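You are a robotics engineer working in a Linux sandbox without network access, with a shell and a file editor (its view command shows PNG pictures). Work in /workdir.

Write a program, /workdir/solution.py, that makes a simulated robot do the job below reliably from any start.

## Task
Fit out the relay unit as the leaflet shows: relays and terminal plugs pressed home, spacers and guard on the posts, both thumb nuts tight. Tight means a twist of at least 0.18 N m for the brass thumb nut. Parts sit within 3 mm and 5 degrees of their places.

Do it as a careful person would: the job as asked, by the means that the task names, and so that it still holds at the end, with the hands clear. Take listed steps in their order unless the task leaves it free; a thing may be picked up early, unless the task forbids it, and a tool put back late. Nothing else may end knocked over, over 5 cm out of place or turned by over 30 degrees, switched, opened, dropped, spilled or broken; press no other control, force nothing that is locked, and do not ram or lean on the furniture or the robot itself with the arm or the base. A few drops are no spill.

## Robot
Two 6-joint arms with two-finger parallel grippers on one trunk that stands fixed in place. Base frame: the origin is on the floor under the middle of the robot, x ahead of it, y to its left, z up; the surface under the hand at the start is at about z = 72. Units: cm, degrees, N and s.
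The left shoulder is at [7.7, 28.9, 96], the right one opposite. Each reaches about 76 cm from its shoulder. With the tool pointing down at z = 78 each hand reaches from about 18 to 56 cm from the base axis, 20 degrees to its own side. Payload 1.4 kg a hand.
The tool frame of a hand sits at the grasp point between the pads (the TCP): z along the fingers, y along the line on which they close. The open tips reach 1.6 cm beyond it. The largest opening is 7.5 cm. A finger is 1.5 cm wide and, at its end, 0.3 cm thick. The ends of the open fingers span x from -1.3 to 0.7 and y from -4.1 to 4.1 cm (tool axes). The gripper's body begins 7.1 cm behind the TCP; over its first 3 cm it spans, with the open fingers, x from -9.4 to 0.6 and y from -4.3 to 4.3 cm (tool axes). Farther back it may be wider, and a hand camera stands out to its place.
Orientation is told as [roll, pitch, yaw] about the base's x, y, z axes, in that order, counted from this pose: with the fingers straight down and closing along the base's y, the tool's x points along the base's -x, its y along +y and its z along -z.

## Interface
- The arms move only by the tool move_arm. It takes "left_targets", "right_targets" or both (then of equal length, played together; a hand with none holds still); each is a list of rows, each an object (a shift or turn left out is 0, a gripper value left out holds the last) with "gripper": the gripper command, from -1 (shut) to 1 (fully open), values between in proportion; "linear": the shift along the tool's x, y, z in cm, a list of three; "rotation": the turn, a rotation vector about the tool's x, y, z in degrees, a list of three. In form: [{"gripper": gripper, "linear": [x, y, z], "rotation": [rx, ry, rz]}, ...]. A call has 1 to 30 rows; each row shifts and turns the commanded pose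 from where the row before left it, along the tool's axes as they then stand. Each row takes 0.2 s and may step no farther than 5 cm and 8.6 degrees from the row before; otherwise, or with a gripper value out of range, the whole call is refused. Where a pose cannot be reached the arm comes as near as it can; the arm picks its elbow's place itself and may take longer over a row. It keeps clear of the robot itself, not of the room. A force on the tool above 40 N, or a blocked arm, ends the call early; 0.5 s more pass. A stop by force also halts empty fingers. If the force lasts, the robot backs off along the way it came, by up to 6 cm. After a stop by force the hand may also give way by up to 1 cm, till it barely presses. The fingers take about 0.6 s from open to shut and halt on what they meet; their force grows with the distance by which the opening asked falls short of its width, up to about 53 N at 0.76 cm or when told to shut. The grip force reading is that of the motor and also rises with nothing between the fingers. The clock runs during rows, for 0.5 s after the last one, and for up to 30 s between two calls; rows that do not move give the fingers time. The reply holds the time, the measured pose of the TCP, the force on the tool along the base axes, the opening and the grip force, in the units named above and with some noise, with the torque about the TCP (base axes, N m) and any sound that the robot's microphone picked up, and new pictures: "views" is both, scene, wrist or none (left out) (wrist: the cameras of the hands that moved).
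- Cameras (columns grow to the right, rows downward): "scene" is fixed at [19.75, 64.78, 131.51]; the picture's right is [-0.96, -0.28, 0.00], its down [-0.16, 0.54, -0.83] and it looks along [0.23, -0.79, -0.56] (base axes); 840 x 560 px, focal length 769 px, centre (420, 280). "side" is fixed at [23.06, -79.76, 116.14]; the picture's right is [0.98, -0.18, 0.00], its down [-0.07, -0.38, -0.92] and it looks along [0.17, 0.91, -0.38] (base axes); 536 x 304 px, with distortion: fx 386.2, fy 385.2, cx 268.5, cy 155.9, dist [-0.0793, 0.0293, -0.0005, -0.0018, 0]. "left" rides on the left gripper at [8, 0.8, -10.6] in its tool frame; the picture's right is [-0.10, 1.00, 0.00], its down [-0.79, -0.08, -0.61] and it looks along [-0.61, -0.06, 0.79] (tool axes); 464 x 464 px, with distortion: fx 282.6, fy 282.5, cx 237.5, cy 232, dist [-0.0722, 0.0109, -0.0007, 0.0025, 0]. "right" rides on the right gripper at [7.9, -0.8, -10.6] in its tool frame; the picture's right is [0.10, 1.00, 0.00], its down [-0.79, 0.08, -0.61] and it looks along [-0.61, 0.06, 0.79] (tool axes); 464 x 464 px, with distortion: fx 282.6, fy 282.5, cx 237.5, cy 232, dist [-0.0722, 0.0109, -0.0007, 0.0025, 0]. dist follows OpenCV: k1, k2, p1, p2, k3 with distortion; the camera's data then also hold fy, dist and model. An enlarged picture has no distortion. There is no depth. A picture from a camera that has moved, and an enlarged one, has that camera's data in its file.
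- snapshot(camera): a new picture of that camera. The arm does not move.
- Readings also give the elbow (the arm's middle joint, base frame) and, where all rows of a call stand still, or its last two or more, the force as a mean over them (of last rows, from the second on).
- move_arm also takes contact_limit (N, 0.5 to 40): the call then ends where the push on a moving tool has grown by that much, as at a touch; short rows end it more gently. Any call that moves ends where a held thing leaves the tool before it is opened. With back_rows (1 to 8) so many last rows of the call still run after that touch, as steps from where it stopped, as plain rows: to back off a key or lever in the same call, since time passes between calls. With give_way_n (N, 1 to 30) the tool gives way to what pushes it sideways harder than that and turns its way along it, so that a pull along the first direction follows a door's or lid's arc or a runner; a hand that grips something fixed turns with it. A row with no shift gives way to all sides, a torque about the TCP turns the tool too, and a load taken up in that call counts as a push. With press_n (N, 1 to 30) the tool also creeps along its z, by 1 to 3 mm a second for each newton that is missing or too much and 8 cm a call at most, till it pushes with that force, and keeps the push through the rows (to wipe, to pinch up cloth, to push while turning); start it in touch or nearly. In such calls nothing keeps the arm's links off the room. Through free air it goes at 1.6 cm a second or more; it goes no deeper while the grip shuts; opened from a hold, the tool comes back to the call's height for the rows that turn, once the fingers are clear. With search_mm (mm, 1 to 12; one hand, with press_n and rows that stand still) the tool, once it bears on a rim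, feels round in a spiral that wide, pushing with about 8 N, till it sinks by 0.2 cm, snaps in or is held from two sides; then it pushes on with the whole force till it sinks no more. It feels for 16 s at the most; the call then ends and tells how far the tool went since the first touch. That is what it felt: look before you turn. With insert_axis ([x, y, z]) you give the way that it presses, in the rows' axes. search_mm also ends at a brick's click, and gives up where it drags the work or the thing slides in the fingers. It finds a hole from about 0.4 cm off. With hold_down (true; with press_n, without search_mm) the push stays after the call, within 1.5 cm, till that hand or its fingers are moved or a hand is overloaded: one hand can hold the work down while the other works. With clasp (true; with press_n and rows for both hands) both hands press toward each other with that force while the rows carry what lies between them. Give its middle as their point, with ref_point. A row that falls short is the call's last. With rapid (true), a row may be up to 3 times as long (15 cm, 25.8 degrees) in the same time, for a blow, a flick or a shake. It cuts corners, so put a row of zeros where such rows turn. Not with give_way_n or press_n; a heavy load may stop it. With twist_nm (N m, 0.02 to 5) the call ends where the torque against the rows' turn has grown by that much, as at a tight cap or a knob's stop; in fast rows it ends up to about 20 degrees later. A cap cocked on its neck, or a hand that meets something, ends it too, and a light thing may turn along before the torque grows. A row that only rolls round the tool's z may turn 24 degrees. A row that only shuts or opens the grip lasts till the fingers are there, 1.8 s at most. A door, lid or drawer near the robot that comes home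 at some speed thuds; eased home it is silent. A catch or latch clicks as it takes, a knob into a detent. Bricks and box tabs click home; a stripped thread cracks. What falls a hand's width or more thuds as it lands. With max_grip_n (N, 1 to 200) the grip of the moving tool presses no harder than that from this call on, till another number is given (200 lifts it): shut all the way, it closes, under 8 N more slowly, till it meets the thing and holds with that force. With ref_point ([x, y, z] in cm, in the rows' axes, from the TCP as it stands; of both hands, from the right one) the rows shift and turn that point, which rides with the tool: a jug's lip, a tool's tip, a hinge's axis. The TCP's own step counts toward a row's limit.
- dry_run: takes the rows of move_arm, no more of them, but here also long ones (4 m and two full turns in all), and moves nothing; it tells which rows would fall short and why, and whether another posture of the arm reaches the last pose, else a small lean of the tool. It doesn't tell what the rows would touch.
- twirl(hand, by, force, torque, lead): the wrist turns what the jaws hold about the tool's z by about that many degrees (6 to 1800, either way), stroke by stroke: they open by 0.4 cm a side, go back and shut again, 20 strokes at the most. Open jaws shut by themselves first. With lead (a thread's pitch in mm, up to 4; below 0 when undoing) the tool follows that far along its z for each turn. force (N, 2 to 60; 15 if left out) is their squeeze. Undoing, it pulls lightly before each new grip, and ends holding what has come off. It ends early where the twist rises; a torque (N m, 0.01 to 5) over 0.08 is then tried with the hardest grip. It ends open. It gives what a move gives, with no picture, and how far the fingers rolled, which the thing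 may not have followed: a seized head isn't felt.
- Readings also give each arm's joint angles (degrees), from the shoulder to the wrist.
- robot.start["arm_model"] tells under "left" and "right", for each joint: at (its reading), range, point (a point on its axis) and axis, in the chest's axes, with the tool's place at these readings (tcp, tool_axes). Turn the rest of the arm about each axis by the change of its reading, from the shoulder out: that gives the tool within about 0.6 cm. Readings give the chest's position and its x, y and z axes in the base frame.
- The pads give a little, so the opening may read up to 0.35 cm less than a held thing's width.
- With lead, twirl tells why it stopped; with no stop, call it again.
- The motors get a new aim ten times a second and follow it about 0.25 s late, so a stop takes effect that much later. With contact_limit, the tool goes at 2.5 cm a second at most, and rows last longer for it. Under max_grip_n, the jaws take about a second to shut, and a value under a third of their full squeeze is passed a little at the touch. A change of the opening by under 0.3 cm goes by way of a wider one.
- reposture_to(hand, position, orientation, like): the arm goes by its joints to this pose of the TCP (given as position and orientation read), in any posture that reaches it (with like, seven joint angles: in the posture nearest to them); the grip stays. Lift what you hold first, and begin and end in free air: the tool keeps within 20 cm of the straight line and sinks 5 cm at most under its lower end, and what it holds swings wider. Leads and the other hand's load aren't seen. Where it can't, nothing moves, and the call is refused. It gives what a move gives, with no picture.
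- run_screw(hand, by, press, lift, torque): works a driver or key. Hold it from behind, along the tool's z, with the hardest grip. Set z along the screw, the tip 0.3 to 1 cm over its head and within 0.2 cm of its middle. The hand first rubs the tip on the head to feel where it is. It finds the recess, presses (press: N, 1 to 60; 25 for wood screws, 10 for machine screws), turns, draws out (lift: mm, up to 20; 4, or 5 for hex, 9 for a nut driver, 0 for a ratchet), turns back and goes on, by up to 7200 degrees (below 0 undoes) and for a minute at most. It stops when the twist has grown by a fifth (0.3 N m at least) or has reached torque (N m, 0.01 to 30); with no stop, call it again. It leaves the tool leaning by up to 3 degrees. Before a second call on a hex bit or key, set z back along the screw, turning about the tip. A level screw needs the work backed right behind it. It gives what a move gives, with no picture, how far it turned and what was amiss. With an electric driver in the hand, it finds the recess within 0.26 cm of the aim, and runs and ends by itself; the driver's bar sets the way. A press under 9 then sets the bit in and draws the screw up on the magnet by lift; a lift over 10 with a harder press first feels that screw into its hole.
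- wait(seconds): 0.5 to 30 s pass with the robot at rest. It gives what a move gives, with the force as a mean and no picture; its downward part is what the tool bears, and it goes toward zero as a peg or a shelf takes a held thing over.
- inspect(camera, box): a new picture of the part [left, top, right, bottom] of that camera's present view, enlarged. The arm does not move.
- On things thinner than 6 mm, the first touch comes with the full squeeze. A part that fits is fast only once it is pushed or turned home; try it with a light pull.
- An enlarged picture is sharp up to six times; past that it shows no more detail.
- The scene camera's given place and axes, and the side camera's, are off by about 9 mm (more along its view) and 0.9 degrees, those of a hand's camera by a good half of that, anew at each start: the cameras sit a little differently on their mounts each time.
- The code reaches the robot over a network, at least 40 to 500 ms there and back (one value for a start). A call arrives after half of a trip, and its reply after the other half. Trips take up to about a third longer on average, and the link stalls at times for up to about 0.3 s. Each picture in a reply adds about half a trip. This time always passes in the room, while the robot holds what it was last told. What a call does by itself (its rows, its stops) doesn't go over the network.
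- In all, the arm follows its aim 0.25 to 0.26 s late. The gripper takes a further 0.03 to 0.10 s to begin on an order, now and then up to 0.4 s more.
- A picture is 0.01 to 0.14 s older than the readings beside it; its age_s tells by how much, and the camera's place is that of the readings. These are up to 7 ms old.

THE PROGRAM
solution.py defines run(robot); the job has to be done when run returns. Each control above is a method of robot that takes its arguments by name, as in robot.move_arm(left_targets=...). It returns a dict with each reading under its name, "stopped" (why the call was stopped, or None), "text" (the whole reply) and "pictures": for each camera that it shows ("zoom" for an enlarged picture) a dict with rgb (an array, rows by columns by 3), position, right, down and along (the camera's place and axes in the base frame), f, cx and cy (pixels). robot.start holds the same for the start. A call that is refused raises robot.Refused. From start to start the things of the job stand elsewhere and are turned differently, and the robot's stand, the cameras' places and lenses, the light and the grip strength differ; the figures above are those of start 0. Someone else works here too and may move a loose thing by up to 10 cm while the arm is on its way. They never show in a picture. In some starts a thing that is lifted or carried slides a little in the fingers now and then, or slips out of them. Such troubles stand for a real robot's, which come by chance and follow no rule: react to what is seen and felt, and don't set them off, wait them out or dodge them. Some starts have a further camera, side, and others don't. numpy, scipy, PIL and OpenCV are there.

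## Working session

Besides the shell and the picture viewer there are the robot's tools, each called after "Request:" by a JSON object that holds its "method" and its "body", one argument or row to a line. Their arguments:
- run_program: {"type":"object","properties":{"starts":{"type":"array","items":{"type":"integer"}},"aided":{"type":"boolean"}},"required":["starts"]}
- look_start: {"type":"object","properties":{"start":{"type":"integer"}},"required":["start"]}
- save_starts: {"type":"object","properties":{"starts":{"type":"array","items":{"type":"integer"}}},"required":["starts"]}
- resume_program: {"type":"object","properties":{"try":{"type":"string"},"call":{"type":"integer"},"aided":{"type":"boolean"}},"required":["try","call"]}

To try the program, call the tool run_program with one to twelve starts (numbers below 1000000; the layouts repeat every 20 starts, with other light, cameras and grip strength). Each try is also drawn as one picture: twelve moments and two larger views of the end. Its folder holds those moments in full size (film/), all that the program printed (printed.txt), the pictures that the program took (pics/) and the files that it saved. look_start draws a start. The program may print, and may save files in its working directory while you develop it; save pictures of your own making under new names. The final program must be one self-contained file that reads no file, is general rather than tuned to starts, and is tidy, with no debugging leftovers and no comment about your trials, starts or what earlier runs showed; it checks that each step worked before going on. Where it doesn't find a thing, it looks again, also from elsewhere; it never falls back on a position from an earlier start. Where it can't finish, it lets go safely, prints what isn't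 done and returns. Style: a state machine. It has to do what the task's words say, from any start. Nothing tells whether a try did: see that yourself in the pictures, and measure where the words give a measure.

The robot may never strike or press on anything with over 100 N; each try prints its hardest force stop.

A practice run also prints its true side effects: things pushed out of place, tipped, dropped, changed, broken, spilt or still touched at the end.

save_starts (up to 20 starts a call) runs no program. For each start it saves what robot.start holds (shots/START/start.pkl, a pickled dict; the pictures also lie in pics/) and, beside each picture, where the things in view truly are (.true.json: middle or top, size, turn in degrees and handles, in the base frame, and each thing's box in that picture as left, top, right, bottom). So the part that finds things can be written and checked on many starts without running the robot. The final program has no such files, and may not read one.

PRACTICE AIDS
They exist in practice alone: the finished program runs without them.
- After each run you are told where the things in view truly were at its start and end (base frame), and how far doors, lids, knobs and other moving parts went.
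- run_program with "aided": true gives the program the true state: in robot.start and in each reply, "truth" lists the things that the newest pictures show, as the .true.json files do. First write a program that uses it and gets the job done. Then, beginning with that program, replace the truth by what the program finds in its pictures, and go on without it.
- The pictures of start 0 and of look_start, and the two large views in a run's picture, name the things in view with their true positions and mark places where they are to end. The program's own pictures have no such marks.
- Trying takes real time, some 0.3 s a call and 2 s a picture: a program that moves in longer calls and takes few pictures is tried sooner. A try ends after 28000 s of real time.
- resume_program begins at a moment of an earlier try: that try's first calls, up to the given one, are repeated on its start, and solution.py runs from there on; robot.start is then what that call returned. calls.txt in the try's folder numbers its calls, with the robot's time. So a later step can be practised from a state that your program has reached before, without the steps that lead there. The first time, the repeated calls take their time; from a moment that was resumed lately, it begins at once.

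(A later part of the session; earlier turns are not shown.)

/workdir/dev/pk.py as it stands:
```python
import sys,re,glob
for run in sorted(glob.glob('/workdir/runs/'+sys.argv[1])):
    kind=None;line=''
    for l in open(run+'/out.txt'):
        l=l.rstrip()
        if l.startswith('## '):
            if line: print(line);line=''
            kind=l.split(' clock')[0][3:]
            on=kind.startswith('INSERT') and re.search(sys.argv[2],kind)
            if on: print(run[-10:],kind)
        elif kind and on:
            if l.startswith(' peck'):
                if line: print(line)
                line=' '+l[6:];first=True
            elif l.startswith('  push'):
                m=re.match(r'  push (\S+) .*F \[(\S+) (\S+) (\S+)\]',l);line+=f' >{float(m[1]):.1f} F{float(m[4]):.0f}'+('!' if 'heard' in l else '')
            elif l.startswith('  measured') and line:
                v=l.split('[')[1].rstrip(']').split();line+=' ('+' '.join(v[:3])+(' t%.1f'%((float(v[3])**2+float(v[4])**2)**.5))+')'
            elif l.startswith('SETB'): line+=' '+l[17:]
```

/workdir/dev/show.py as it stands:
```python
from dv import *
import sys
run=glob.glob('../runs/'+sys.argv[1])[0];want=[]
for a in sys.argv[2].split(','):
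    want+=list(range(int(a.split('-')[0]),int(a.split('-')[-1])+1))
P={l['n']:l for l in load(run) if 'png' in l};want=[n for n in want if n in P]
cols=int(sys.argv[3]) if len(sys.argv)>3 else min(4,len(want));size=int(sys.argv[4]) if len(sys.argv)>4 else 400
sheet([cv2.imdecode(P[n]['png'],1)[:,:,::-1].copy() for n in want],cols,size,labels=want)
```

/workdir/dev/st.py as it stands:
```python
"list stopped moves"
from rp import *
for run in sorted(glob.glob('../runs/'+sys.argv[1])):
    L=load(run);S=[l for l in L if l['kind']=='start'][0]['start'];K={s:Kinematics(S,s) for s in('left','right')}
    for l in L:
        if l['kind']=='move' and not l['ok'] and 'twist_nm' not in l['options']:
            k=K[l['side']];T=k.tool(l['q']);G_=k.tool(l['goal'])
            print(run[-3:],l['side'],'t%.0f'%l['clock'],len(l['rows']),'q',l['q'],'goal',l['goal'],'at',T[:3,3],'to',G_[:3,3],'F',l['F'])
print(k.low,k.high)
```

View /workdir/view/a.png

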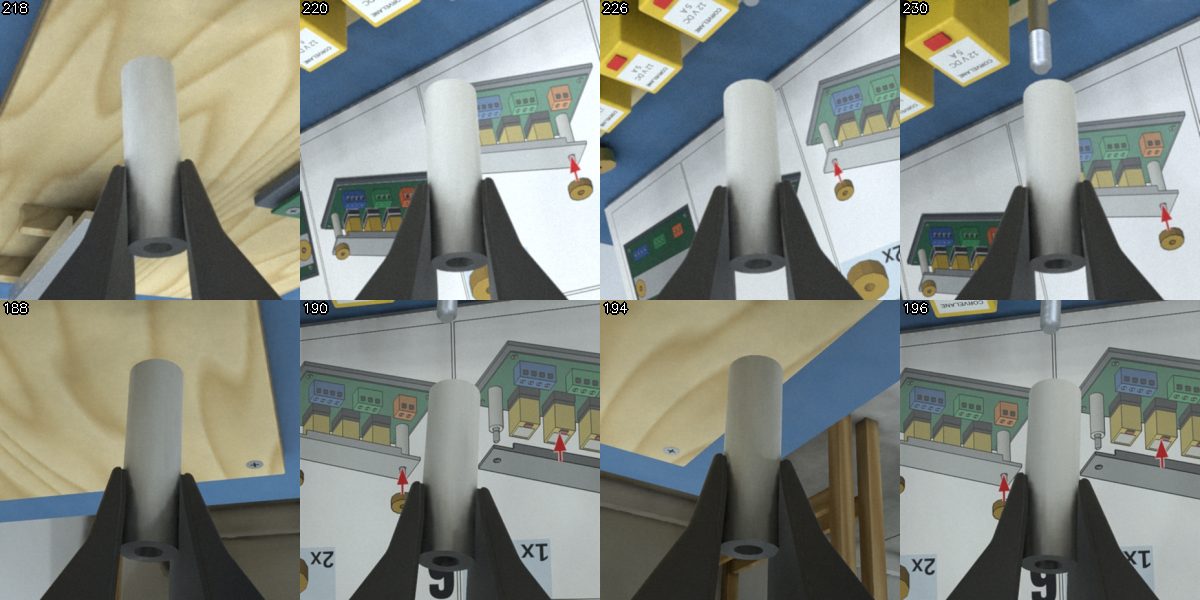

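```bash
cd /workdir/runs; for s in 124 149 150 152 128; do grep -v "option\|checkpoint" 021_start$s/out.txt | grep -B5 -A5 "not seen where it was" | grep -v '^##' | cut -c1-150 | sed "s/^/$s /"; done; cd ../dev; python3 st.py '021_*'
```

```text
124 examine nut [285, 286] [-17.89 4.31 -1.93 -27.36 -1.49 170.25] sup 0.93 match 0.80 lead 0.30
124   plan left width 2.6 total 2.3 tool [8.60 -17.11 -121.19] at [-18.09 4.32 -1.31]
124   pick fit [-0.11 -0.14 -0.02 0.11 0.12 2.90] sup 0.92 match -0.35 pic 287
124 SETBACK Setback('the nut is not seen where it was')
124 examine nut [288, 289] [-17.81 4.39 -1.92 -9.51 -16.75 57.01] sup 0.94 match 0.81 lead 0.31
124   plan left width 2.6 total 2.7 tool [8.82 -17.26 -121.29] at [-18.01 4.39 -1.31]
124   pick fit [0.00 -0.09 -0.02 0.13 -0.10 -1.97] sup 0.92 match -0.35 pic 290
124 SETBACK Setback('the nut is not seen where it was')
124 examine nut [291, 292] [-17.84 4.33 -1.93 28.05 -1.61 -175.46] sup 0.93 match 0.81 lead 0.27
124   plan left width 2.6 total 3.3 tool [8.37 -17.26 -122.58] at [-18.04 4.34 -1.31]
124   pick fit [-0.05 -0.11 0.03 -0.27 0.13 4.30] sup 0.92 match -0.30 pic 293
124 SETBACK Setback('the nut is not seen where it was')
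124   find unit (array([-0.09, 0.00, -0.05, -0.03, -0.05, -0.13]), np.float64(0.7067918042944357))
124 leads nut 
124 spots nut 0.34 [-18.10 4.40 -1.00]
149 examine nut [276, 277] [0.70 -27.82 -2.13 0.20 0.02 -83.22] sup 0.89 match 0.72 lead 0.24
149   plan right width 2.6 total 1.5 tool [1.18 -19.98 6.71] at [0.69 -27.83 -1.31]
149   pick fit [1.24 -2.31 -0.67 0.06 -0.44 0.87] sup 0.17 match 0.77 pic 278
149 SETBACK Setback('the nut is not seen where it was')
149 examine nut [279, 280] [-1.99 -29.25 -2.13 0.20 -0.29 42.22] sup 0.92 match 0.80 lead 0.31
150 examine nut [222, 223] [-4.86 14.51 -1.25 0.37 -0.54 -118.07] sup 0.71 match 0.90 lead 0.24
150   plan left width 2.6 total 1.2 tool [-2.45 -9.80 -28.00] at [-4.86 14.52 -0.41]
150   pick fit [-0.07 0.06 0.01 -0.02 0.01 -0.38] sup 0.01 match -0.73 pic 224
150 SETBACK Setback('the nut is not seen where it was')
150 examine nut [225, 226] [-18.44 7.25 -2.09 -0.61 0.45 177.62] sup 0.88 match 0.74 lead 0.25
152 examine spacer [163, 164] [-15.30 23.84 -0.80 60.74 -33.42 144.09] sup 0.64 match 0.75 lead 0.81
152   plan left width 1.4 total 3.9 tool [7.16 19.70 -39.51] at [-13.85 22.63 0.76]
152   pick fit [-0.03 0.10 -0.01 0.53 0.15 -0.35] sup 0.03 match -0.85 pic 165
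152 SETBACK Setback('the spacer is not seen where it was')
152 examine spacer [166, 167] [-13.08 27.77 -3.77 5.69 -8.72 -112.89] sup 0.03 match 0.50 lead 0.03
152 examine spacer [166, 167, 168] [-12.71 26.54 2.09 85.03 128.81 -21.90] sup 0.04 match 0.16 lead -0.08
128 examine orange plug [108, 109, 110] [-11.09 1.44 -1.37 0.06 -0.06 5.79] sup 0.93 match 0.82 lead 0.05
128 examine orange plug [108, 109, 110, 111] [-11.09 1.44 -1.36 0.05 -0.05 5.77] sup 0.71 match 0.44 lead 1.12
128   plan left width 2.0 total 1.0 tool [1.01 -19.98 5.71] at [-11.09 1.44 -0.06]
128   pick fit [0.20 -0.02 0.08 0.01 0.04 0.26] sup 0.01 match -0.75 pic 112
128 SETBACK Setback('the orange plug is not seen where it was')
128 examine orange plug [113, 114] [-8.63 -3.61 0.54 -84.73 22.19 -64.14] sup 0.00 match 0.00 lead 0.00
123 right t660 20 q [5.29 94.75 133.45 -43.93 2.25 -4.80] goal [12.47 91.85 130.33 -39.17 -14.37 79.99] at [23.23 -28.12 82.21] to [25.92 -25.51 82.10] F [-0.3, -2.0, 1.3]
123 right t663 10 q [5.29 94.64 133.37 -43.86 2.24 -4.79] goal [5.21 104.17 121.30 -22.41 2.25 -4.88] at [23.23 -28.12 82.21] to [23.39 -28.14 89.83] F [-0.6, -1.0, 0.0]
131 left t871 5 q [0.42 17.09 10.69 -0.70 -0.37 -84.58] goal [0.39 16.25 -2.62 9.81 -0.36 -84.60] at [60.87 25.92 82.70] to [60.60 25.88 87.78] F [-27.1, 0.6, -6.1]
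131 left t874 6 q [0.61 15.40 7.38 0.31 -0.36 -84.39] goal [0.42 13.46 -2.41 8.00 -0.36 -84.48] at [61.25 26.11 82.68] to [60.82 25.92 85.21] F [-21.7, -0.3, -2.1]
131 left t878 5 q [0.61 15.47 9.93 -1.06 -0.35 -84.39] goal [0.58 12.20 -2.26 7.99 -0.33 -84.43] at [60.91 26.11 81.58] to [60.54 26.07 83.97] F [1.4, 0.0, -2.3]
131 left t880 6 q [0.64 15.02 9.29 -0.76 -0.44 -84.37] goal [0.57 12.52 -2.07 7.82 -0.36 -84.43] at [60.91 26.11 81.47] to [60.61 26.06 84.19] F [-25.6, -0.4, -3.1]
135 right t1696 18 q [22.15 58.13 87.17 -31.30 3.18 -115.44] goal [20.73 45.67 65.92 -21.95 2.07 -24.07] at [44.95 -17.41 82.04] to [44.57 -16.65 81.96] F [-0.5, 1.6, 4.1]
138 right t1229 21 q [25.36 68.37 107.27 -58.22 -20.23 44.41] goal [46.75 38.58 47.96 -41.66 -0.32 0.76] at [40.07 -17.01 80.96] to [44.82 11.23 85.70] F [3.3, 1.9, -0.5]
140 right t770 19 q [31.68 38.55 38.86 -12.24 15.33 -58.20] goal [33.32 28.08 28.65 -13.15 14.91 -56.06] at [48.69 -2.72 87.97] to [50.24 -0.02 83.84] F [-9.4, -4.7, -1.0]
[-148.00 -28.00 0.00 -164.25 -88.00 -118.00] [173.00 178.00 161.25 11.75 88.00 118.00]
```

```bash
cd /workdir/runs; grep -v "option\|checkpoint" 021_start131/out.txt | tail -32 | cut -c1-200;  grep -v "option\|checkpoint" 021_start135/out.txt | sed -n '/EXAMINE guard/,$p' | grep -v "  unit" | cut -c1-170 | head -75
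```

```text
  unit [-0.19 0.04 0.03] [0.10 0.13 0.16] sup 0.82 match 0.54 seen 1466 pic 199
  in hand [0.00 0.01 -0.01 0.02 0.05 -0.01] sup 0.97 match 0.60 kept 0.97 | wide [0.01 0.01 -0.01 0.02 0.05 -0.01] sup 0.97 match 0.60 pic 200
  measured [-0.00 0.04 5.87 0.04 -0.10 -0.13]
  push -0.30 [0.14 0.05 -0.12 0.27 -0.04 -0.10] F [-2.20 -1.20 0.90] M [-0.05 0.02 -0.04] w 1.31 
  unit [-0.28 0.07 -0.01] [0.04 0.21 0.05] sup 0.78 match 0.54 seen 909 pic 201
  in hand [0.02 0.01 -0.03 0.07 -0.18 0.09] sup 0.97 match 0.58 kept 0.97 | wide [0.02 0.01 -0.03 0.06 -0.12 0.07] sup 0.97 match 0.59 pic 202
  measured [0.04 0.12 -0.14 0.51 -0.13 -0.10]
## CHECK spacer clock 821
  unit [-0.21 -0.00 -0.02] [0.08 0.13 0.15] sup 0.77 match 0.58 seen 1132 pic 203
  seated [0.05 0.09 -0.15 0.38 0.15 0.02] sup 0.99 match 0.91 pic 204
## CHOOSE spacer clock 828
## EXAMINE spacer clock 828
examine spacer [205, 206] [14.57 21.36 2.61 157.28 -87.03 0.44] sup 0.96 match 0.94 lead 0.61
## PICK spacer clock 844
  plan left width 1.4 total 3.3 tool [-0.37 0.18 92.08] at [14.58 21.34 0.16]
  pick fit [0.02 -0.31 0.04 -0.06 -0.49 2.24] sup 0.71 match 0.92 pic 207
  at grasp [0.14 0.05 -0.03 0.07 0.06 -0.12]
  closed 1.27 1.424
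## ROUTE spacer clock 863
  in hand [0.11 -0.03 0.07 0.02 0.37 0.00] sup 0.82 match -0.26 kept 0.08 | wide [0.11 -0.03 0.06 0.02 0.37 0.00] sup 0.82 match -0.26 pic 208
SETBACK Setback('the spacer is not seen as it should sit in the fingers')
## RECOVER spacer clock 868
SETBACK Setback('the hand was stopped with the spacer')
## RECOVER spacer clock 871
SETBACK Setback('the hand was stopped with the spacer')
## RECOVER spacer clock 874
SETBACK Setback('the hand was stopped with the spacer')
## RECOVER spacer clock 878
SETBACK Setback('the hand was stopped with the spacer')
## RECOVER spacer clock 880
DEV LIMIT
cpu 68 wall 822
## EXAMINE guard clock 676
examine guard [170, 171] [-11.34 -13.95 0.69 5.67 -0.25 4.65] sup 0.82 match 0.93 lead 0.34
## PICK guard clock 684
  plan right width 3.8 total 2.0 tool [12.55 -12.31 94.04] at [-11.34 -13.93 0.49]
  pick fit [0.25 -0.02 0.05 0.71 -0.32 0.00] sup 0.99 match 0.93 pic 172
  at grasp [-0.00 -0.06 -0.06 -0.02 0.06 -0.11]
  closed 3.75 3.76
## ROUTE guard clock 698
  in hand [0.00 -0.01 0.01 0.07 0.03 -0.04] sup 0.94 match 0.88 kept 0.95 | wide [0.00 -0.01 0.01 0.07 0.03 -0.04] sup 0.94 match 0.88 pic 173
  route True [1.80 0.00 4.90 0.00 0.00 0.00] tool [8.19 -8.08 89.70]
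## INSERT guard clock 700
  in hand [-0.03 -0.01 -0.03 0.03 0.28 -0.05] sup 0.88 match 0.92 kept 0.88 | wide [-0.03 -0.01 -0.03 0.04 0.29 -0.06] sup 0.88 match 0.92 pic 175
  measured [-0.16 -0.06 4.30 -0.10 0.56 0.07]
  in hand [0.00 -0.01 -0.03 0.05 0.18 0.02] sup 0.89 match 0.93 kept 0.88 | wide [-0.03 -0.01 -0.02 0.10 0.27 -0.00] sup 0.88 match 0.94 pic 177
  measured [0.04 0.02 2.65 -0.09 0.09 0.04]
 peck [0.00 0.00]
  in hand [-0.00 -0.01 -0.00 0.00 0.02 -0.01] sup 0.89 match 0.92 kept 0.89 | wide [-0.00 -0.01 -0.00 0.00 0.02 -0.01] sup 0.89 match 0.92 pic 179
  measured [-0.01 0.02 2.10 -0.03 -0.05 0.04]
  push 0.90 [0.04 0.06 0.95 -0.01 0.03 0.06] F [-0.20 -0.70 0.30] M [0.02 0.06 0.02] w 3.75 
  in hand [-0.04 -0.01 -0.02 0.07 -0.05 -0.03] sup 0.90 match 0.94 kept 0.89 | wide [-0.04 -0.01 -0.02 0.07 -0.05 -0.04] sup 0.90 match 0.94 pic 181
  measured [0.05 0.08 0.97 0.03 -0.09 0.05]
  push -0.30 [0.05 0.03 0.40 0.02 -0.19 0.03] F [1.10 0.00 2.50] M [0.05 0.01 0.03] w 3.75 
  in hand [0.00 -0.02 0.04 0.21 0.02 0.07] sup 0.89 match 0.93 kept 0.89 | wide [0.00 -0.02 0.04 0.20 0.02 0.07] sup 0.89 match 0.93 pic 183
  measured [0.08 0.09 0.43 -0.03 -0.28 -0.08]
  push 2.00 [0.00 -0.05 0.41 0.01 0.10 -0.08] F [-0.30 -0.90 4.30] M [0.02 0.02 0.03] w 3.75 
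  push 4.00 [-0.03 -0.00 0.38 0.00 -0.00 -0.00] F [2.10 1.60 6.50] M [-0.14 0.04 0.00] w 3.75 
## CHECK guard clock 719
  seated [0.09 0.05 0.42 0.21 -0.02 -0.14] sup 0.91 match 0.94 pic 185
## EXAMINE guard clock 725
examine guard [186, 187] [1.91 0.05 5.24 0.22 -0.53 0.02] sup 0.90 match 0.92 lead 1.64
## CHOOSE guard clock 731
## EXAMINE nut clock 731
examine nut [188, 189] [-4.26 -16.86 -1.17 0.16 -0.19 -36.76] sup 0.88 match 0.89 lead 0.28
## PICK nut clock 739
  plan right width 2.6 total 1.2 tool [-0.59 -9.99 -6.75] at [-4.27 -16.86 -0.41]
  pick fit [0.04 0.01 -0.11 0.13 -0.06 -4.92] sup 0.92 match 0.91 pic 190
  at grasp [0.17 -0.04 0.06 0.01 0.21 0.08]
  closed 2.35 2.6
## ROUTE nut clock 751
  in hand [-0.10 -0.02 -0.03 -0.47 -0.38 -0.23] sup 0.99 match 0.92 kept 0.04 | wide [-0.11 -0.02 -0.03 -0.47 -0.40 -0.25] sup 0.99 match 0.92 pic 191
  route True [1.80 6.80 5.25 0.00 0.00 0.00] tool [-0.45 -9.42 -0.27]
## INSERT nut clock 754
  in hand [-0.00 -0.02 0.00 -0.48 -0.06 -0.26] sup 0.94 match 0.90 kept 0.90 | wide [-0.00 -0.02 0.01 -0.47 -0.07 -0.26] sup 0.94 match 0.90 pic 193
  measured [-0.14 -0.05 3.92 -0.08 0.43 -0.03]
  in hand [0.00 -0.02 -0.00 -0.49 -0.01 -0.20] sup 0.95 match 0.91 kept 0.90 | wide [0.00 -0.02 -0.00 -0.49 -0.01 -0.21] sup 0.95 match 0.91 pic 195
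  measured [0.14 0.15 2.48 0.17 0.00 -0.09]
 peck [0.00 0.00]
  in hand [0.00 -0.01 -0.00 -0.39 -0.02 -0.14] sup 0.95 match 0.90 kept 0.90 | wide [0.00 -0.01 -0.00 -0.39 -0.02 -0.14] sup 0.95 match 0.90 pic 197
  measured [-0.04 -0.10 1.65 -0.37 0.06 -0.03]
  push 0.55 [-0.05 -0.01 0.75 -0.09 -0.16 0.11] F [0.30 0.10 0.60] M [-0.01 0.01 -0.01] w 2.35 
  in hand [0.01 -0.01 -0.01 -0.40 0.13 -0.12] sup 0.96 match 0.90 kept 0.89 | wide [0.01 -0.01 -0.01 -0.40 0.14 -0.11] sup 0.96 match 0.90 pic 199
  measured [-0.03 -0.04 0.78 -0.12 -0.01 0.16]
  push 0.32 [0.05 0.00 0.65 0.06 -0.13 0.09] F [0.60 0.70 0.70] M [-0.11 0.04 0.03] w 2.35 
  in hand [-0.00 -0.01 -0.01 -0.41 0.42 0.00] sup 0.95 match 0.90 kept 0.85 | wide [-0.00 -0.01 -0.01 -0.41 0.43 0.00] sup 0.95 match 0.90 pic 201
  measured [-0.05 -0.02 0.65 0.06 0.32 0.03]
## CHECK nut clock 772
  seated [-0.02 -0.02 0.63 0.05 0.14 -0.02] sup 0.98 match 0.84 pic 203
## CHOOSE nut clock 777
## SCREW nut clock 777
  seated [0.05 -0.05 0.64 0.19 0.26 0.02] sup 0.93 match 0.75 pic 205
  seated [-0.00 -0.03 0.63 0.12 0.06 0.02] sup 0.96 match 0.87 pic 207
  check 1 height 0.64 miss [-0.22 0.26 -0.23] trim [0.28 -0.12 0.13]
  seated [0.00 -0.04 0.59 0.15 0.06 0.01] sup 0.98 match 0.81 pic 209
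  check 0 height 0.60 miss [0.05 -0.19 -0.20] trim [0.13 0.12 0.11]
  seated [0.01 -0.05 0.61 0.15 0.03 -0.09] sup 0.97 match 0.82 pic 211
  check 0 height 0.61 miss [0.06 -0.20 -0.18] trim [0.10 0.23 0.21]
  seated [0.01 -0.04 0.61 0.13 0.07 -0.04] sup 0.98 match 0.82 pic 213
  check 0 height 0.61 miss [-0.06 -0.02 -0.21] trim [0.13 0.24 0.33]
  gripped 2.49
  stroke True angle -360 (array([0.18, -0.28, 0.36]), np.float64(-0.11868320667374926)) F [-8.30 -4.30 0.80] M [0.07 -0.08 0.11] w 2.49 
  seated [-0.02 -0.02 0.60 0.09 0.11 0.16] sup 0.95 match 0.86 pic 215
  check 1 height 0.60 miss [-0.03 -0.11 -0.22] trim [0.29 -0.06 0.25]
  seated [0.01 -0.04 0.58 0.01 0.03 0.15] sup 0.99 match 0.81 pic 217
  check 0 height 0.59 miss [-0.12 0.02 0.18] trim [0.19 0.23 0.23]
  gripped 2.44
```

```bash
cd /workdir/runs; ls 021_start123 | grep -v cp; grep -n "66[0-4]\.[0-9]" 021_start123/calls.txt | head -5 | cut -c1-300; grep -n " 12[23][0-9]\.[0-9]" 021_start138/calls.txt | cut -c1-300| head; for s in 123 138 140; do grep -v "option\|checkpoint" 021_start$s/out.txt | grep -B7 -A7 "held up" | cut -c1-170 | sed "s/^/$s /"; done; cd ../dev;  python3 show.py 021_start135 183,185,186,187,203,205 3 400
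```

```text
calls.txt
film
film.png
log.pkl
out.txt
pics
printed.txt
solution.py
371:371 660.1 s move_arm
372:372 661.3 s move_arm
373:373 662.2 s move_arm
374:374 663.2 s move_arm
939:939 1660.3 s move_arm
754:754 1221.0 s move_arm
755:755 1222.4 s move_arm
756:756 1223.6 s move_arm
757:757 1224.4 s move_arm
758:758 1226.2 s move_arm
759:759 1226.3 s inspect
760:760 1228.6 s move_arm
761:761 1229.7 s move_arm
762:762 1230.5 s move_arm
763:763 1231.8 s move_arm
123   push 8.00 [-0.12 0.02 0.35 -0.20 0.19 0.17] F [-5.00 -3.50 9.80] M [0.01 -0.11 -0.03] w 2.88 
123   push 11.00 [-0.12 -0.02 -0.06 -0.09 0.09 0.08] F [-0.40 0.40 12.50] M [-0.02 -0.05 -0.05] w 2.88  heard: snap
123 ## CHECK green plug clock 646
123   unit [-0.14 -0.06 -0.03] [0.12 -0.05 -0.11] sup 0.79 match 0.60 seen 962 pic 126
123   seated [-0.02 0.00 0.04 0.11 -0.76 -0.10] sup 0.81 match 0.81 pic 127
123 ## CHOOSE green plug clock 652
123 ## EXAMINE blue plug clock 652
123 SETBACK Setback('the right arm was held up on its way')
123 ## RECOVER blue plug clock 660
123 ## CHOOSE blue plug clock 663
123 ## EXAMINE blue plug clock 663
123 examine blue plug [129, 130] [-16.42 -21.95 -1.38 1.28 0.66 -130.77] sup 0.92 match 0.83 lead 0.30
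123 ## PICK blue plug clock 669
123   plan right width 1.5 total 2.8 tool [0.00 -0.00 -40.77] at [-16.43 -21.96 -0.06]
123   pick fit [-0.01 0.11 -0.14 0.59 0.68 -0.04] sup 0.91 match 0.83 pic 131
138   pick fit [-0.08 0.16 -0.23 0.07 -0.43 0.24] sup 0.94 match 0.70 pic 267
138   at grasp [-0.03 0.04 -0.00 -0.22 -0.23 -0.04]
138   closed 2.31 2.5999999999999996
138 ## ROUTE nut clock 1224
138   in hand [-0.22 0.01 0.04 0.51 1.67 -0.03] sup 0.93 match 0.48 kept 0.02 | wide [-0.23 -0.00 0.05 0.16 1.60 -0.70] sup 0.94 match 0.47 pic 268
138   route True [1.80 6.80 5.25 0.00 0.00 0.00] tool [12.96 -29.94 43.92]
138 ## INSERT nut clock 1226
138 SETBACK Setback('the right arm was held up on its way')
138 ## RECOVER nut clock 1229
138 ## SURVEY nut clock 1232
138   find unit (array([0.02, -0.07, 0.03, 0.09, -0.05, -1.55]), np.float64(0.7563269413021955))
138 leads nut 
138 spots nut 0.56 [-8.10 -28.90 -1.40]
138 ## CHOOSE nut clock 1266
138 ## EXAMINE nut clock 1266
140   pick fit [0.24 -0.03 -0.02 0.31 -0.03 -0.18] sup 0.97 match 0.93 pic 161
140   at grasp [-0.08 -0.04 0.12 -0.12 -0.23 -0.12]
140   closed 3.76 3.76
140 ## ROUTE guard clock 763
140   in hand [-0.06 -0.02 -0.03 -0.12 -0.16 0.21] sup 0.89 match 0.93 kept 0.89 | wide [-0.06 -0.02 -0.03 -0.11 -0.16 0.21] sup 0.89 match 0.93 pic 162
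140   route True [1.80 0.00 4.90 0.00 0.00 0.00] tool [15.80 -16.04 89.16]
140 ## INSERT guard clock 766
140 SETBACK Setback('the right arm was held up on its way')
140 ## RECOVER guard clock 770
140 SETBACK Setback('the guard slipped out')
140 ## RECOVER guard clock 772
140 ## SURVEY guard clock 776
140   find unit (array([0.06, -0.09, 0.05, -0.02, -0.02, -0.34]), np.float64(0.7123815161287725))
140 leads guard 0.87 [-2.50 -9.00 0.90]
140 spots guard 0.83 [-2.00 -8.60 -0.50]
```

View /workdir/view/a.png

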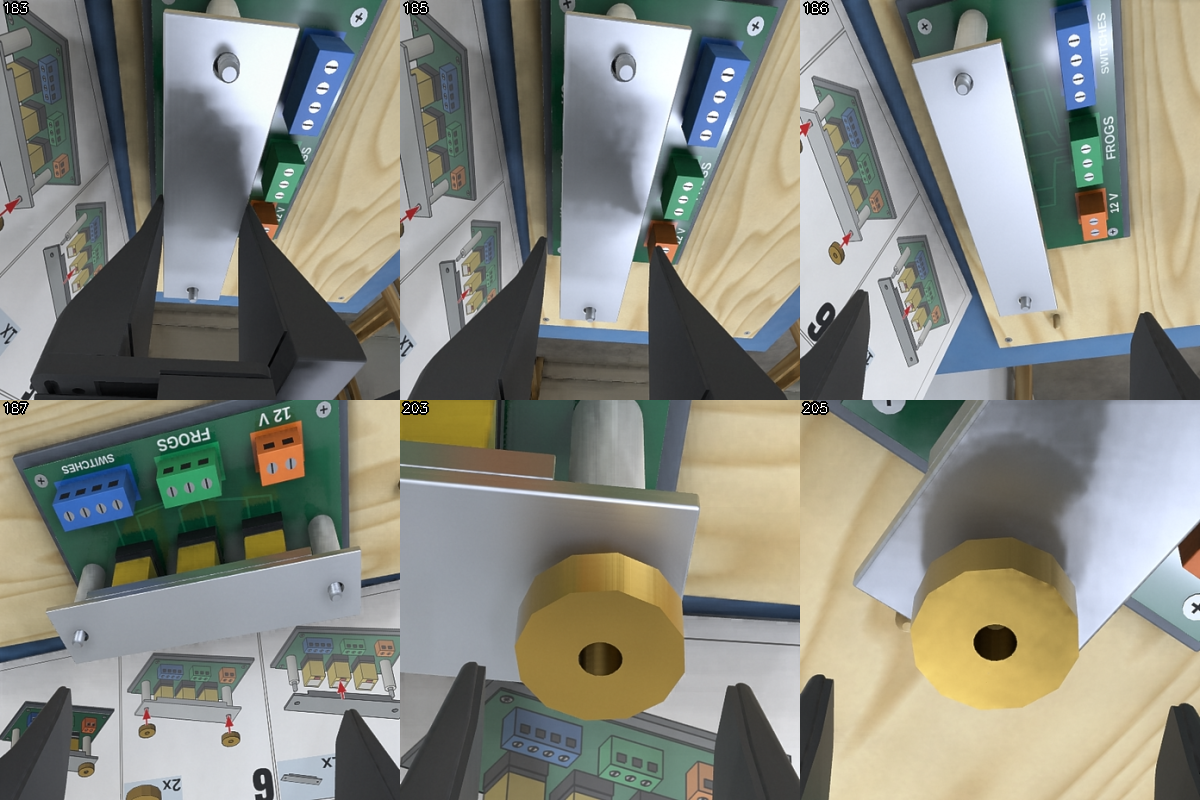

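```bash
cd /workdir/dev; python3 pk.py '021_*' 'guard' | cut -c1-200; python3 pk.py '019_*' 'guard' | cut -c1-200;python3 pk.py '021_*' 'spacer' | cut -c1-200; grep -h -A2 "## CHECK guard" ../runs/021_*/out.txt | grep seated
```

```text
1_start123 INSERT guard
 [0.00 0.00] (0.02 -0.09 2.24 t0.2) >0.9 F4 (0.05 0.11 1.68 t0.2)
 [-0.03 -0.03] (-0.22 0.06 1.96 t0.2) >0.9 F-0 (-0.05 -0.02 1.16 t0.3) >-0.3 F3 (0.01 0.01 0.49 t0.1) >2.0 F3 >4.0 F5
1_start124 INSERT guard
 [0.00 0.00] (-0.01 -0.04 2.19 t0.3) >0.9 F0 (0.02 -0.02 1.15 t0.1) >-0.3 F2 (0.05 -0.04 0.43 t0.2) >2.0 F4 >4.0 F4
1_start126 INSERT guard
 [0.00 0.00] (0.00 0.04 2.16 t0.1) >0.9 F-0 (0.01 -0.00 0.95 t0.1) >-0.3 F2 (0.06 0.00 0.10 t1.3)
1_start135 INSERT guard
 [0.00 0.00] (-0.01 0.02 2.10 t0.1) >0.9 F0 (0.05 0.08 0.97 t0.1) >-0.3 F2 (0.08 0.09 0.43 t0.3) >2.0 F4 >4.0 F6
1_start138 INSERT guard
 [0.00 0.00] (-0.05 0.02 2.18 t0.1) >0.9 F1 (-0.00 -0.00 1.15 t0.1) >-0.3 F4 (0.01 -0.03 0.46 t0.3) >2.0 F4 >4.0 F6
1_start140 INSERT guard
 the right arm was held up on its way')
1_start140 INSERT guard
 [0.00 0.00] (0.02 0.08 2.22 t0.1) >0.9 F0 (-0.02 0.03 0.80 t0.1) >-0.3 F3 (-0.02 0.02 0.43 t0.3) >2.0 F5 >4.0 F5
1_start149 INSERT guard
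 [0.00 0.00] (-0.02 0.01 2.18 t0.2) >0.9 F0 (0.06 -0.02 1.09 t0.2) >-0.3 F3 (0.11 -0.04 0.50 t0.5) >2.0 F4 >4.0 F5
1_start149 INSERT guard
 [0.00 0.00] (-0.06 -0.03 2.26 t0.1) >0.9 F-0 (-0.05 0.02 0.57 t0.1) >-0.3 F2 (-0.05 0.01 0.49 t0.3) >2.0 F2 >4.0 F3
1_start150 INSERT guard
 [0.00 0.00] (-0.07 -0.01 1.96 t0.1) >0.9 F0 (0.01 0.03 1.01 t0.2) >-0.3 F4 (0.07 -0.03 0.50 t0.5) >2.0 F4 >4.0 F4
1_start150 INSERT guard
 [0.00 0.00] (-0.17 0.02 2.19 t0.2) >0.9 F5 (0.08 -0.18 1.67 t0.5)
 [0.00 0.03] (-0.03 0.05 2.05 t0.1) >0.9 F0 (0.09 0.01 1.05 t0.3) >-0.3 F3 (0.09 0.01 0.46 t0.5) >2.0 F4 >4.0 F6
1_start152 INSERT guard
 [0.00 0.00] (-0.02 -1.34 1.98 t0.1) >0.9 F0 (0.08 0.16 1.40 t0.7)
 [0.00 -0.03] (-0.23 -0.21 2.02 t0.1) the guard has slid too far in the fingers')
1_start152 INSERT guard
 [0.00 0.00] (0.12 0.06 2.40 t0.2) >0.9 F-1 (-0.03 -0.16 0.71 t0.3) >-0.3 F1 (0.07 -0.02 0.01 t0.6)
9_start121 INSERT guard
 [0.00 0.00] (0.06 0.03 2.27 t0.1) >0.9 F-1 (-0.02 -0.03 0.77 t0.3) >-0.3 F2 (0.11 0.03 0.44 t0.3) >-1.2 F6 >-1.6 F5 >-2.0 F8
9_start122 INSERT guard
 [0.00 0.00] (-0.06 0.06 2.19 t0.1) >0.9 F2 (-0.02 -0.16 0.73 t0.1) >-0.3 F3 (0.12 -0.11 0.35 t0.5) >-1.2 F7 >-1.6 F9
1_start123 INSERT spacer
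 [0.00 0.00] (0.02 -0.12 7.08 t0.1) >5.8 F-1 (-0.04 -0.06 5.82 t0.3) >-0.3 F1 (-0.00 -0.10 -0.10 t0.5)
1_start123 INSERT spacer
 [0.00 0.00] (-0.05 0.06 6.84 t0.2) >5.8 F1 (0.04 0.07 5.90 t0.2) >-0.3 F1 (0.03 0.05 -0.06 t0.9)
1_start124 INSERT spacer
 [0.00 0.00] (-0.10 0.12 6.64 t0.9) >5.8 F3 (0.18 0.09 6.28 t0.2)
 [-0.03 0.00] (-0.10 0.05 6.94 t0.0) >5.8 F1 (0.02 -0.06 6.03 t0.2) >-0.3 F20 (0.09 -0.15 5.04 t0.6) >2.0 F3 >4.0 F8
1_start124 INSERT spacer
 [0.00 0.00] (-0.01 -0.07 7.03 t0.0) >5.8 F1 (-0.02 -0.10 5.88 t0.1) >-0.3 F1 the spacer is not seen as it should sit in the fingers')
1_start126 INSERT spacer
 [0.00 0.00] (0.13 -0.04 7.37 t0.4) >5.8 F1 (0.08 -0.00 5.78 t0.3) >-0.3 F2 (0.06 0.05 -0.11 t0.2)
1_start126 INSERT spacer
 [0.00 0.00] (-0.05 -0.10 7.14 t0.1) >5.8 F0 (0.03 -0.08 5.76 t0.2) >-0.3 F1 (0.10 -0.12 0.12 t0.2)
1_start128 INSERT spacer
 the spacer is not seen as it should sit in the fingers')
1_start128 INSERT spacer
 the spacer is not seen as it should sit in the fingers')
1_start128 INSERT spacer
 the spacer is not seen as it should sit in the fingers')
1_start128 INSERT spacer
 the spacer is not seen as it should sit in the fingers')
1_start128 INSERT spacer
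 [0.00 0.00] the spacer is not seen as it should sit in the fingers')
1_start131 INSERT spacer
 [0.00 0.00] (-0.06 0.13 7.20 t0.1) >5.8 F1 (-0.00 0.04 5.87 t0.1) >-0.3 F1 (0.04 0.12 -0.14 t0.5)
1_start134 INSERT spacer
 [0.00 0.00] (-0.02 -0.24 6.98 t0.2) >5.8 F2 the spacer is not seen as it should sit in the fingers')
1_start134 INSERT spacer
 [0.00 0.00] (0.00 0.01 7.00 t0.2) >5.8 F0 (0.06 0.05 5.87 t0.4) >-0.3 F0 (0.08 0.03 -0.03 t0.5)
1_start134 INSERT spacer
 the spacer is not seen as it should sit in the fingers')
1_start134 INSERT spacer
 [0.00 0.00] the spacer is not seen as it should sit in the fingers')
1_start134 INSERT spacer
 the spacer is not seen as it should sit in the fingers')
1_start134 INSERT spacer
 the spacer is not seen as it should sit in the fingers')
1_start134 INSERT spacer
 the spacer is not seen as it should sit in the fingers')
1_start135 INSERT spacer
 [0.00 0.00] (-0.18 0.06 6.72 t0.2) >5.8 F-0 (0.01 0.12 6.03 t0.1) >-0.3 F22 (0.08 0.14 5.08 t0.5) >2.0 F4 >4.0 F9
1_start135 INSERT spacer
 [0.00 0.00] (0.05 -0.04 7.05 t0.2) >5.8 F1 (-0.04 0.07 5.78 t0.4) >-0.3 F3 (-0.04 0.13 -0.13 t0.5)
1_start138 INSERT spacer
 [0.00 0.00] (0.03 0.02 7.07 t0.3) >5.8 F1 (0.03 -0.01 5.82 t0.2) >-0.3 F2 (0.02 -0.08 -0.10 t0.1)
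1_start138 INSERT spacer
 [0.00 0.00] (-0.09 -0.13 7.06 t0.2) >5.8 F1 (0.03 -0.10 5.89 t0.2) >-0.3 F2 (-0.03 -0.09 -0.11 t0.7)
1_start140 INSERT spacer
 [0.00 0.00] (0.17 0.09 7.23 t0.1) >5.8 F1 (0.03 0.02 6.01 t0.2) >-0.3 F3 (-0.03 0.12 -0.12 t0.8)
1_start140 INSERT spacer
 [0.00 0.00] (-0.20 -0.18 7.08 t0.2) >5.8 F1 (0.06 -0.05 6.15 t0.3) >-0.3 F18 (0.10 -0.11 5.11 t1.2) >2.0 F5 >4.0 F7
1_start149 INSERT spacer
 [0.00 0.00] (0.14 -0.05 7.01 t0.2) >5.8 F1 (0.01 0.00 5.93 t0.3) >-0.3 F3 (0.02 -0.07 0.04 t1.0)
1_start149 INSERT spacer
 [0.00 0.00] (0.02 -0.08 6.92 t0.2) >5.8 F1 (-0.05 0.04 5.54 t0.2) >-0.3 F18 (0.08 0.12 5.12 t0.7) >2.0 F5 >4.0 F7
1_start150 INSERT spacer
 [0.00 0.00] (-0.08 0.04 6.95 t0.4) >5.8 F1 (0.06 -0.15 6.00 t0.4) >-0.3 F5 (-0.04 -0.03 -0.03 t0.9)
1_start150 INSERT spacer
 [0.00 0.00] (-0.07 0.03 7.07 t0.2) >5.8 F0 (0.06 -0.12 5.84 t0.1) >-0.3 F19 (0.06 -0.16 5.14 t2.0) >2.0 F-2 >4.0 F-0
1_start152 INSERT spacer
 [0.00 0.00] (-0.01 -0.01 6.99 t0.1) >5.8 F0 (0.06 -0.02 6.10 t0.1) >-0.3 F18 (0.10 -0.09 5.09 t1.5) >2.0 F4 >4.0 F8
1_start152 INSERT spacer
 [0.00 0.00] (-0.08 0.06 6.77 t0.2) >5.8 F1 (0.03 -0.05 5.77 t0.2) >-0.3 F1 the spacer is not seen as it should sit in the fingers')
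  seated [-0.03 0.03 0.34 -0.54 -0.02 -0.22] sup 0.80 match 0.93 pic 223
  seated [0.05 0.06 0.01 -0.06 0.12 -0.11] sup 0.96 match 0.93 pic 204
  seated [-0.00 -0.05 0.08 -0.89 0.06 -0.18] sup 0.95 match 0.85 pic 176
  seated [0.09 0.05 0.42 0.21 -0.02 -0.14] sup 0.91 match 0.94 pic 185
  seated [0.01 0.07 0.07 0.05 0.07 0.25] sup 0.94 match 0.94 pic 176
  seated [0.01 0.07 -0.01 0.19 0.08 -0.37] sup 0.96 match 0.95 pic 188
  seated [0.09 -0.01 0.52 0.29 0.10 0.23] sup 0.87 match 0.94 pic 177
  seated [0.05 0.11 0.08 0.20 0.10 0.19] sup 0.91 match 0.93 pic 193
  seated [0.09 -0.01 0.54 0.34 0.04 0.21] sup 0.90 match 0.94 pic 199
  seated [0.07 0.01 0.34 1.74 0.16 -0.29] sup 0.87 match 0.94 pic 219
  seated [0.09 0.00 -0.00 0.23 0.07 -0.13] sup 0.95 match 0.95 pic 213
```

```bash
cd /workdir/runs; for s in 123 124 138 140 149 150; do grep -v "option\|checkpoint\|  unit\|in hand" 021_start$s/out.txt | grep -A9 "push -0.30" | grep -B9 -A3 "CHECK guard" | grep -v "^##\|^--" | cut -c1-120 | sed "s/^/$s /"; done;  for s in 124 135 140 149 150 152; do grep -v "option\|checkpoint\|  unit\|in hand" 021_start$s/out.txt | grep -B1 -A6 "measured .* 5\.[01][0-9] " | grep -v "^##\|^--" | cut -c1-120 | sed "s/^/$s /"; done
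```

```text
123 examine guard [204, 205] [-11.20 -16.89 0.66 0.04 -0.70 0.96] sup 0.79 match 0.94 lead 0.31
123   plan right width 3.8 total 0.7 tool [15.35 -16.18 90.07] at [-11.20 -16.89 0.46]
123   pick fit [0.27 -0.03 0.09 0.39 0.18 0.03] sup 0.97 match 0.94 pic 206
123   push -0.30 [0.05 0.06 0.50 -0.26 -0.03 -0.25] F [6.90 2.70 2.70] M [-0.09 0.04 0.01] w 3.78 
123   measured [0.01 0.01 0.49 0.13 -0.07 -0.17]
123   push 2.00 [-0.01 -0.03 0.42 -0.00 0.19 0.06] F [-4.10 -2.70 3.10] M [0.10 -0.08 -0.03] w 3.78 
123   push 4.00 [-0.06 -0.00 0.39 -0.10 0.19 0.06] F [-2.40 -1.20 5.40] M [0.02 0.01 0.02] w 3.78 
123   seated [-0.03 0.03 0.34 -0.54 -0.02 -0.22] sup 0.80 match 0.93 pic 223
123 examine guard [224, 225] [1.84 0.02 5.08 -1.62 -2.80 -0.16] sup 0.93 match 0.94 lead 1.86
124 examine spacer [171, 172, 173] [10.54 25.09 1.90 96.29 111.21 27.61] sup 0.12 match 0.51 lead 0.16
124   find unit (array([-0.01, -0.06, 0.01, -0.13, 0.03, 0.11]), np.float64(0.8980621250910744))
124 leads spacer 0.71 [2.10 -6.80 2.80] 0.34 [1.80 -5.40 4.60] 0.29 [1.90 5.20 4.50] 0.27 [1.80 5.20 4.80] 0.14 [1.90 -2.00 
124   push -0.30 [-0.01 -0.09 0.40 -0.07 0.05 -0.15] F [1.60 -0.20 2.30] M [-0.08 0.00 -0.04] w 3.78 
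124   measured [0.05 -0.04 0.43 -0.20 0.02 -0.09]
124   push 2.00 [-0.02 -0.01 0.40 0.10 -0.10 -0.07] F [2.20 0.20 3.60] M [-0.01 0.06 -0.05] w 3.78 
124   push 4.00 [0.00 0.03 0.33 0.10 -0.00 -0.00] F [-2.10 0.60 4.40] M [-0.11 0.03 -0.01] w 3.78 
124   seated [0.05 0.06 0.01 -0.06 0.12 -0.11] sup 0.96 match 0.93 pic 204
138 examine guard [161, 162] [-10.07 -16.37 0.63 0.09 -0.24 -0.07] sup 0.96 match 0.92 lead 0.43
138   plan left width 3.8 total 0.6 tool [-15.45 -15.80 -89.12] at [-10.06 -16.37 0.44]
138   pick fit [0.14 0.16 0.12 -0.16 0.42 -0.26] sup 0.96 match 0.94 pic 163
138   push -0.30 [0.03 -0.04 0.43 -0.08 -0.12 0.11] F [-0.90 0.00 3.70] M [0.01 0.03 0.02] w 3.77 
138   measured [0.01 -0.03 0.46 -0.27 -0.14 0.07]
138   push 2.00 [-0.08 -0.08 0.43 0.11 -0.19 -0.13] F [-5.00 2.20 3.50] M [-0.05 -0.09 -0.04] w 3.77 
138   push 4.00 [-0.05 0.01 0.42 0.00 -0.19 -0.03] F [1.60 -0.80 5.80] M [0.12 0.06 0.00] w 3.77 
138   seated [0.01 0.07 0.07 0.05 0.07 0.25] sup 0.94 match 0.94 pic 176
140 examine guard [159, 160] [-11.19 -16.95 0.68 0.18 -0.17 1.11] sup 0.82 match 0.93 lead 0.31
140   push -0.30 [0.01 -0.02 0.36 0.18 -0.24 -0.04] F [0.10 0.80 3.00] M [-0.21 0.08 -0.03] w 3.76 
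140   measured [-0.02 0.02 0.43 -0.04 -0.29 -0.12]
140   push 2.00 [0.01 -0.00 0.26 0.10 -0.37 -0.13] F [4.20 2.20 5.00] M [-0.15 0.04 0.00] w 3.76 
140   push 4.00 [-0.01 -0.01 0.22 0.20 -0.47 0.04] F [2.80 2.70 4.80] M [-0.12 0.08 -0.03] w 3.76 
140   seated [0.01 0.07 -0.01 0.19 0.08 -0.37] sup 0.96 match 0.95 pic 188
149 examine guard [162, 163] [-11.88 -17.01 0.57 0.30 -0.51 2.74] sup 0.96 match 0.94 lead 0.44
149   push -0.30 [0.03 -0.04 0.47 -0.06 -0.35 0.04] F [-0.60 0.60 3.00] M [0.05 -0.08 -0.09] w 3.78 
149   measured [0.11 -0.04 0.50 -0.11 -0.48 0.12]
149   push 2.00 [-0.06 -0.06 0.47 0.01 -0.09 -0.16] F [1.60 0.10 3.90] M [-0.09 0.01 -0.08] w 3.78 
149   push 4.00 [-0.06 0.04 0.44 0.20 -0.00 0.01] F [-3.80 2.50 5.10] M [-0.09 -0.07 -0.09] w 3.78 
149   seated [0.09 -0.01 0.52 0.29 0.10 0.23] sup 0.87 match 0.94 pic 177
149 examine guard [178, 179] [1.98 -0.01 5.38 -0.12 -0.88 0.24] sup 0.95 match 0.94 lead 1.90
149   plan left width 3.8 total 1.0 tool [-15.07 -16.50 -88.91] at [1.98 -0.01 5.18]
149   push -0.30 [-0.04 -0.02 0.46 -0.13 -0.25 0.06] F [-2.30 0.70 1.60] M [0.06 -0.02 -0.03] w 3.78 
149   measured [-0.05 0.01 0.49 0.02 -0.30 0.01]
149   push 2.00 [0.02 0.05 0.17 -0.09 -0.28 0.01] F [-1.00 1.00 1.50] M [0.00 0.07 -0.03] w 3.78 
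149   push 4.00 [0.04 0.16 0.00 -0.01 -0.00 0.20] F [-11.30 4.80 3.40] M [-0.11 -0.09 -0.04] w 3.78 
149   seated [0.05 0.11 0.08 0.20 0.10 0.19] sup 0.91 match 0.93 pic 193
150 examine guard [184, 185] [-11.25 -16.78 0.59 0.42 -0.14 -2.60] sup 0.96 match 0.94 lead 0.42
150   push -0.30 [0.03 -0.13 0.50 -0.28 -0.34 0.16] F [2.40 -2.00 3.70] M [0.09 0.08 -0.02] w 3.77 
150   measured [0.07 -0.03 0.50 -0.00 -0.49 0.25]
150   push 2.00 [-0.03 0.01 0.46 0.01 0.09 0.07] F [0.10 -0.10 3.70] M [0.05 0.05 -0.05] w 3.77 
150   push 4.00 [-0.01 0.05 0.41 -0.10 0.01 0.10] F [-6.70 3.40 3.80] M [0.09 0.02 0.12] w 3.77 
150   seated [0.09 -0.01 0.54 0.34 0.04 0.21] sup 0.90 match 0.94 pic 199
150 examine guard [200, 201] [1.99 -0.02 5.33 -0.14 -1.20 0.47] sup 0.87 match 0.94 lead 1.82
150   plan left width 3.8 total 0.7 tool [-14.80 -16.79 -88.73] at [2.00 -0.02 5.13]
150   push -0.30 [0.01 -0.00 0.38 -0.02 -0.32 -0.13] F [0.70 0.00 2.90] M [0.23 0.10 0.05] w 3.77 
150   measured [0.09 0.01 0.46 0.34 -0.37 -0.14]
150   push 2.00 [-0.06 -0.05 0.28 0.10 -0.01 -0.10] F [-0.70 0.80 3.50] M [0.04 0.01 -0.01] w 3.77 
150   push 4.00 [-0.05 -0.02 0.24 0.10 -0.01 -0.10] F [2.10 -0.80 6.40] M [0.07 0.09 0.01] w 3.77 
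150   seated [0.07 0.01 0.34 1.74 0.16 -0.29] sup 0.87 match 0.94 pic 219
150 examine guard [220, 221] [1.95 -0.02 5.09 1.44 0.65 -0.12] sup 0.88 match 0.94 lead 1.82
124   push -0.30 [0.11 -0.16 4.76 -0.38 -0.91 0.72] F [0.80 1.30 19.80] M [0.18 0.26 -0.06] w 1.23 
124   measured [0.09 -0.15 5.04 -0.45 -0.36 0.86]
124   push 2.00 [-0.04 0.01 1.06 -0.10 -0.19 0.17] F [-1.30 0.70 3.30] M [-0.02 0.06 -0.03] w 1.23 
124   push 4.00 [-0.05 0.03 0.97 0.20 -0.11 0.23] F [-3.10 2.30 7.80] M [0.01 0.04 -0.03] w 1.23 
124   seated [0.02 -0.12 -0.23 0.39 0.15 0.21] sup 0.99 match 0.88 pic 156
135   push -0.30 [0.03 0.24 4.70 1.25 -0.72 -1.04] F [-1.70 -1.20 21.50] M [-0.31 0.24 0.02] w 1.26 
135   measured [0.08 0.14 5.08 0.36 -0.32 -1.05]
135   push 2.00 [-0.05 -0.08 1.10 0.48 -0.24 -0.40] F [-3.30 -1.20 4.20] M [-0.01 -0.01 -0.02] w 1.26 
135   push 4.00 [-0.05 -0.08 1.02 0.37 -0.32 -0.43] F [0.00 -0.80 8.60] M [-0.03 0.09 0.00] w 1.26 
135   seated [-0.01 0.07 -0.19 -0.55 0.19 0.01] sup 0.84 match 0.65 pic 153
140   measured [-0.08 0.22 5.18 0.33 -0.29 0.16]
140   measured [-0.05 0.09 1.82 0.17 -0.18 0.19]
140  peck [0.00 0.00]
140   measured [-0.25 0.02 0.92 0.11 0.30 -0.13]
140   push -0.10 [-0.06 -0.10 0.66 -0.31 0.04 -0.00] F [-12.30 6.00 2.70] M [-0.02 -0.03 -0.07] w 2.61 
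140   measured [0.00 -0.06 0.74 -0.33 -0.09 0.03]
140   push 3.00 [-0.01 0.07 0.64 0.00 -0.00 0.00] F [-2.80 2.50 4.60] M [0.10 -0.01 0.03] w 2.61 
140   push -0.30 [-0.10 -0.09 4.92 -1.08 -0.61 0.55] F [-0.80 1.50 17.60] M [0.07 0.12 -0.07] w 1.25 
140   measured [0.10 -0.11 5.11 -1.21 -0.17 0.77]
140   push 2.00 [0.04 0.07 0.92 -0.33 -0.46 0.34] F [2.30 -1.90 4.60] M [0.04 0.04 0.01] w 1.25 
140   push 4.00 [0.04 0.13 0.88 -0.22 -0.28 0.28] F [1.00 -1.00 7.40] M [0.00 -0.01 0.04] w 1.25 
140   seated [-0.03 -0.09 -0.14 -0.47 0.21 0.08] sup 0.99 match 0.91 pic 158
149   push -0.30 [0.02 0.20 4.83 1.11 -1.20 -0.93] F [-1.50 -1.20 17.70] M [-0.14 0.22 0.06] w 1.23 
149   measured [0.08 0.12 5.12 0.64 -0.30 -0.89]
149   push 2.00 [0.02 0.01 1.01 0.31 -0.08 -0.33] F [3.90 1.80 5.30] M [-0.04 0.10 0.00] w 1.23 
149   push 4.00 [0.06 -0.09 0.96 0.20 0.10 -0.56] F [3.40 1.30 7.30] M [-0.01 0.03 0.01] w 1.23 
149   seated [0.02 0.07 -0.17 0.19 0.18 -0.06] sup 0.99 match 0.91 pic 161
150   push -0.30 [0.04 -0.24 4.80 -0.98 -0.62 1.02] F [-1.40 0.70 19.00] M [0.22 0.23 -0.02] w 1.26 
150   measured [0.06 -0.16 5.14 1.98 -0.05 1.09]
150   push 2.00 [-0.12 0.05 -1.06 0.44 0.60 0.12] F [-5.30 4.40 -2.00] M [-0.06 -0.10 -0.05] w 1.26 
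150   push 4.00 [-0.10 0.15 -1.04 0.84 0.66 0.08] F [-7.20 4.90 -0.20] M [-0.06 -0.04 0.06] w 1.26 
150   seated [-0.05 0.01 -0.14 0.06 -0.08 -0.08] sup 0.72 match 0.88 pic 183
152   push -0.30 [0.02 -0.14 4.83 -1.12 -0.92 0.67] F [-1.60 2.50 17.90] M [0.21 0.25 -0.04] w 1.24 
152   measured [0.10 -0.09 5.09 -1.32 -0.68 0.96]
152   push 2.00 [-0.06 -0.05 1.08 -0.41 -0.36 0.35] F [7.40 -2.50 3.90] M [0.00 0.10 -0.03] w 1.24 
152   push 4.00 [-0.03 0.02 0.96 -0.31 -0.18 0.38] F [0.00 0.70 7.70] M [-0.01 0.04 -0.02] w 1.24 
152   seated [0.04 -0.04 -0.11 -0.62 0.17 -0.11] sup 0.97 match 0.91 pic 148
```

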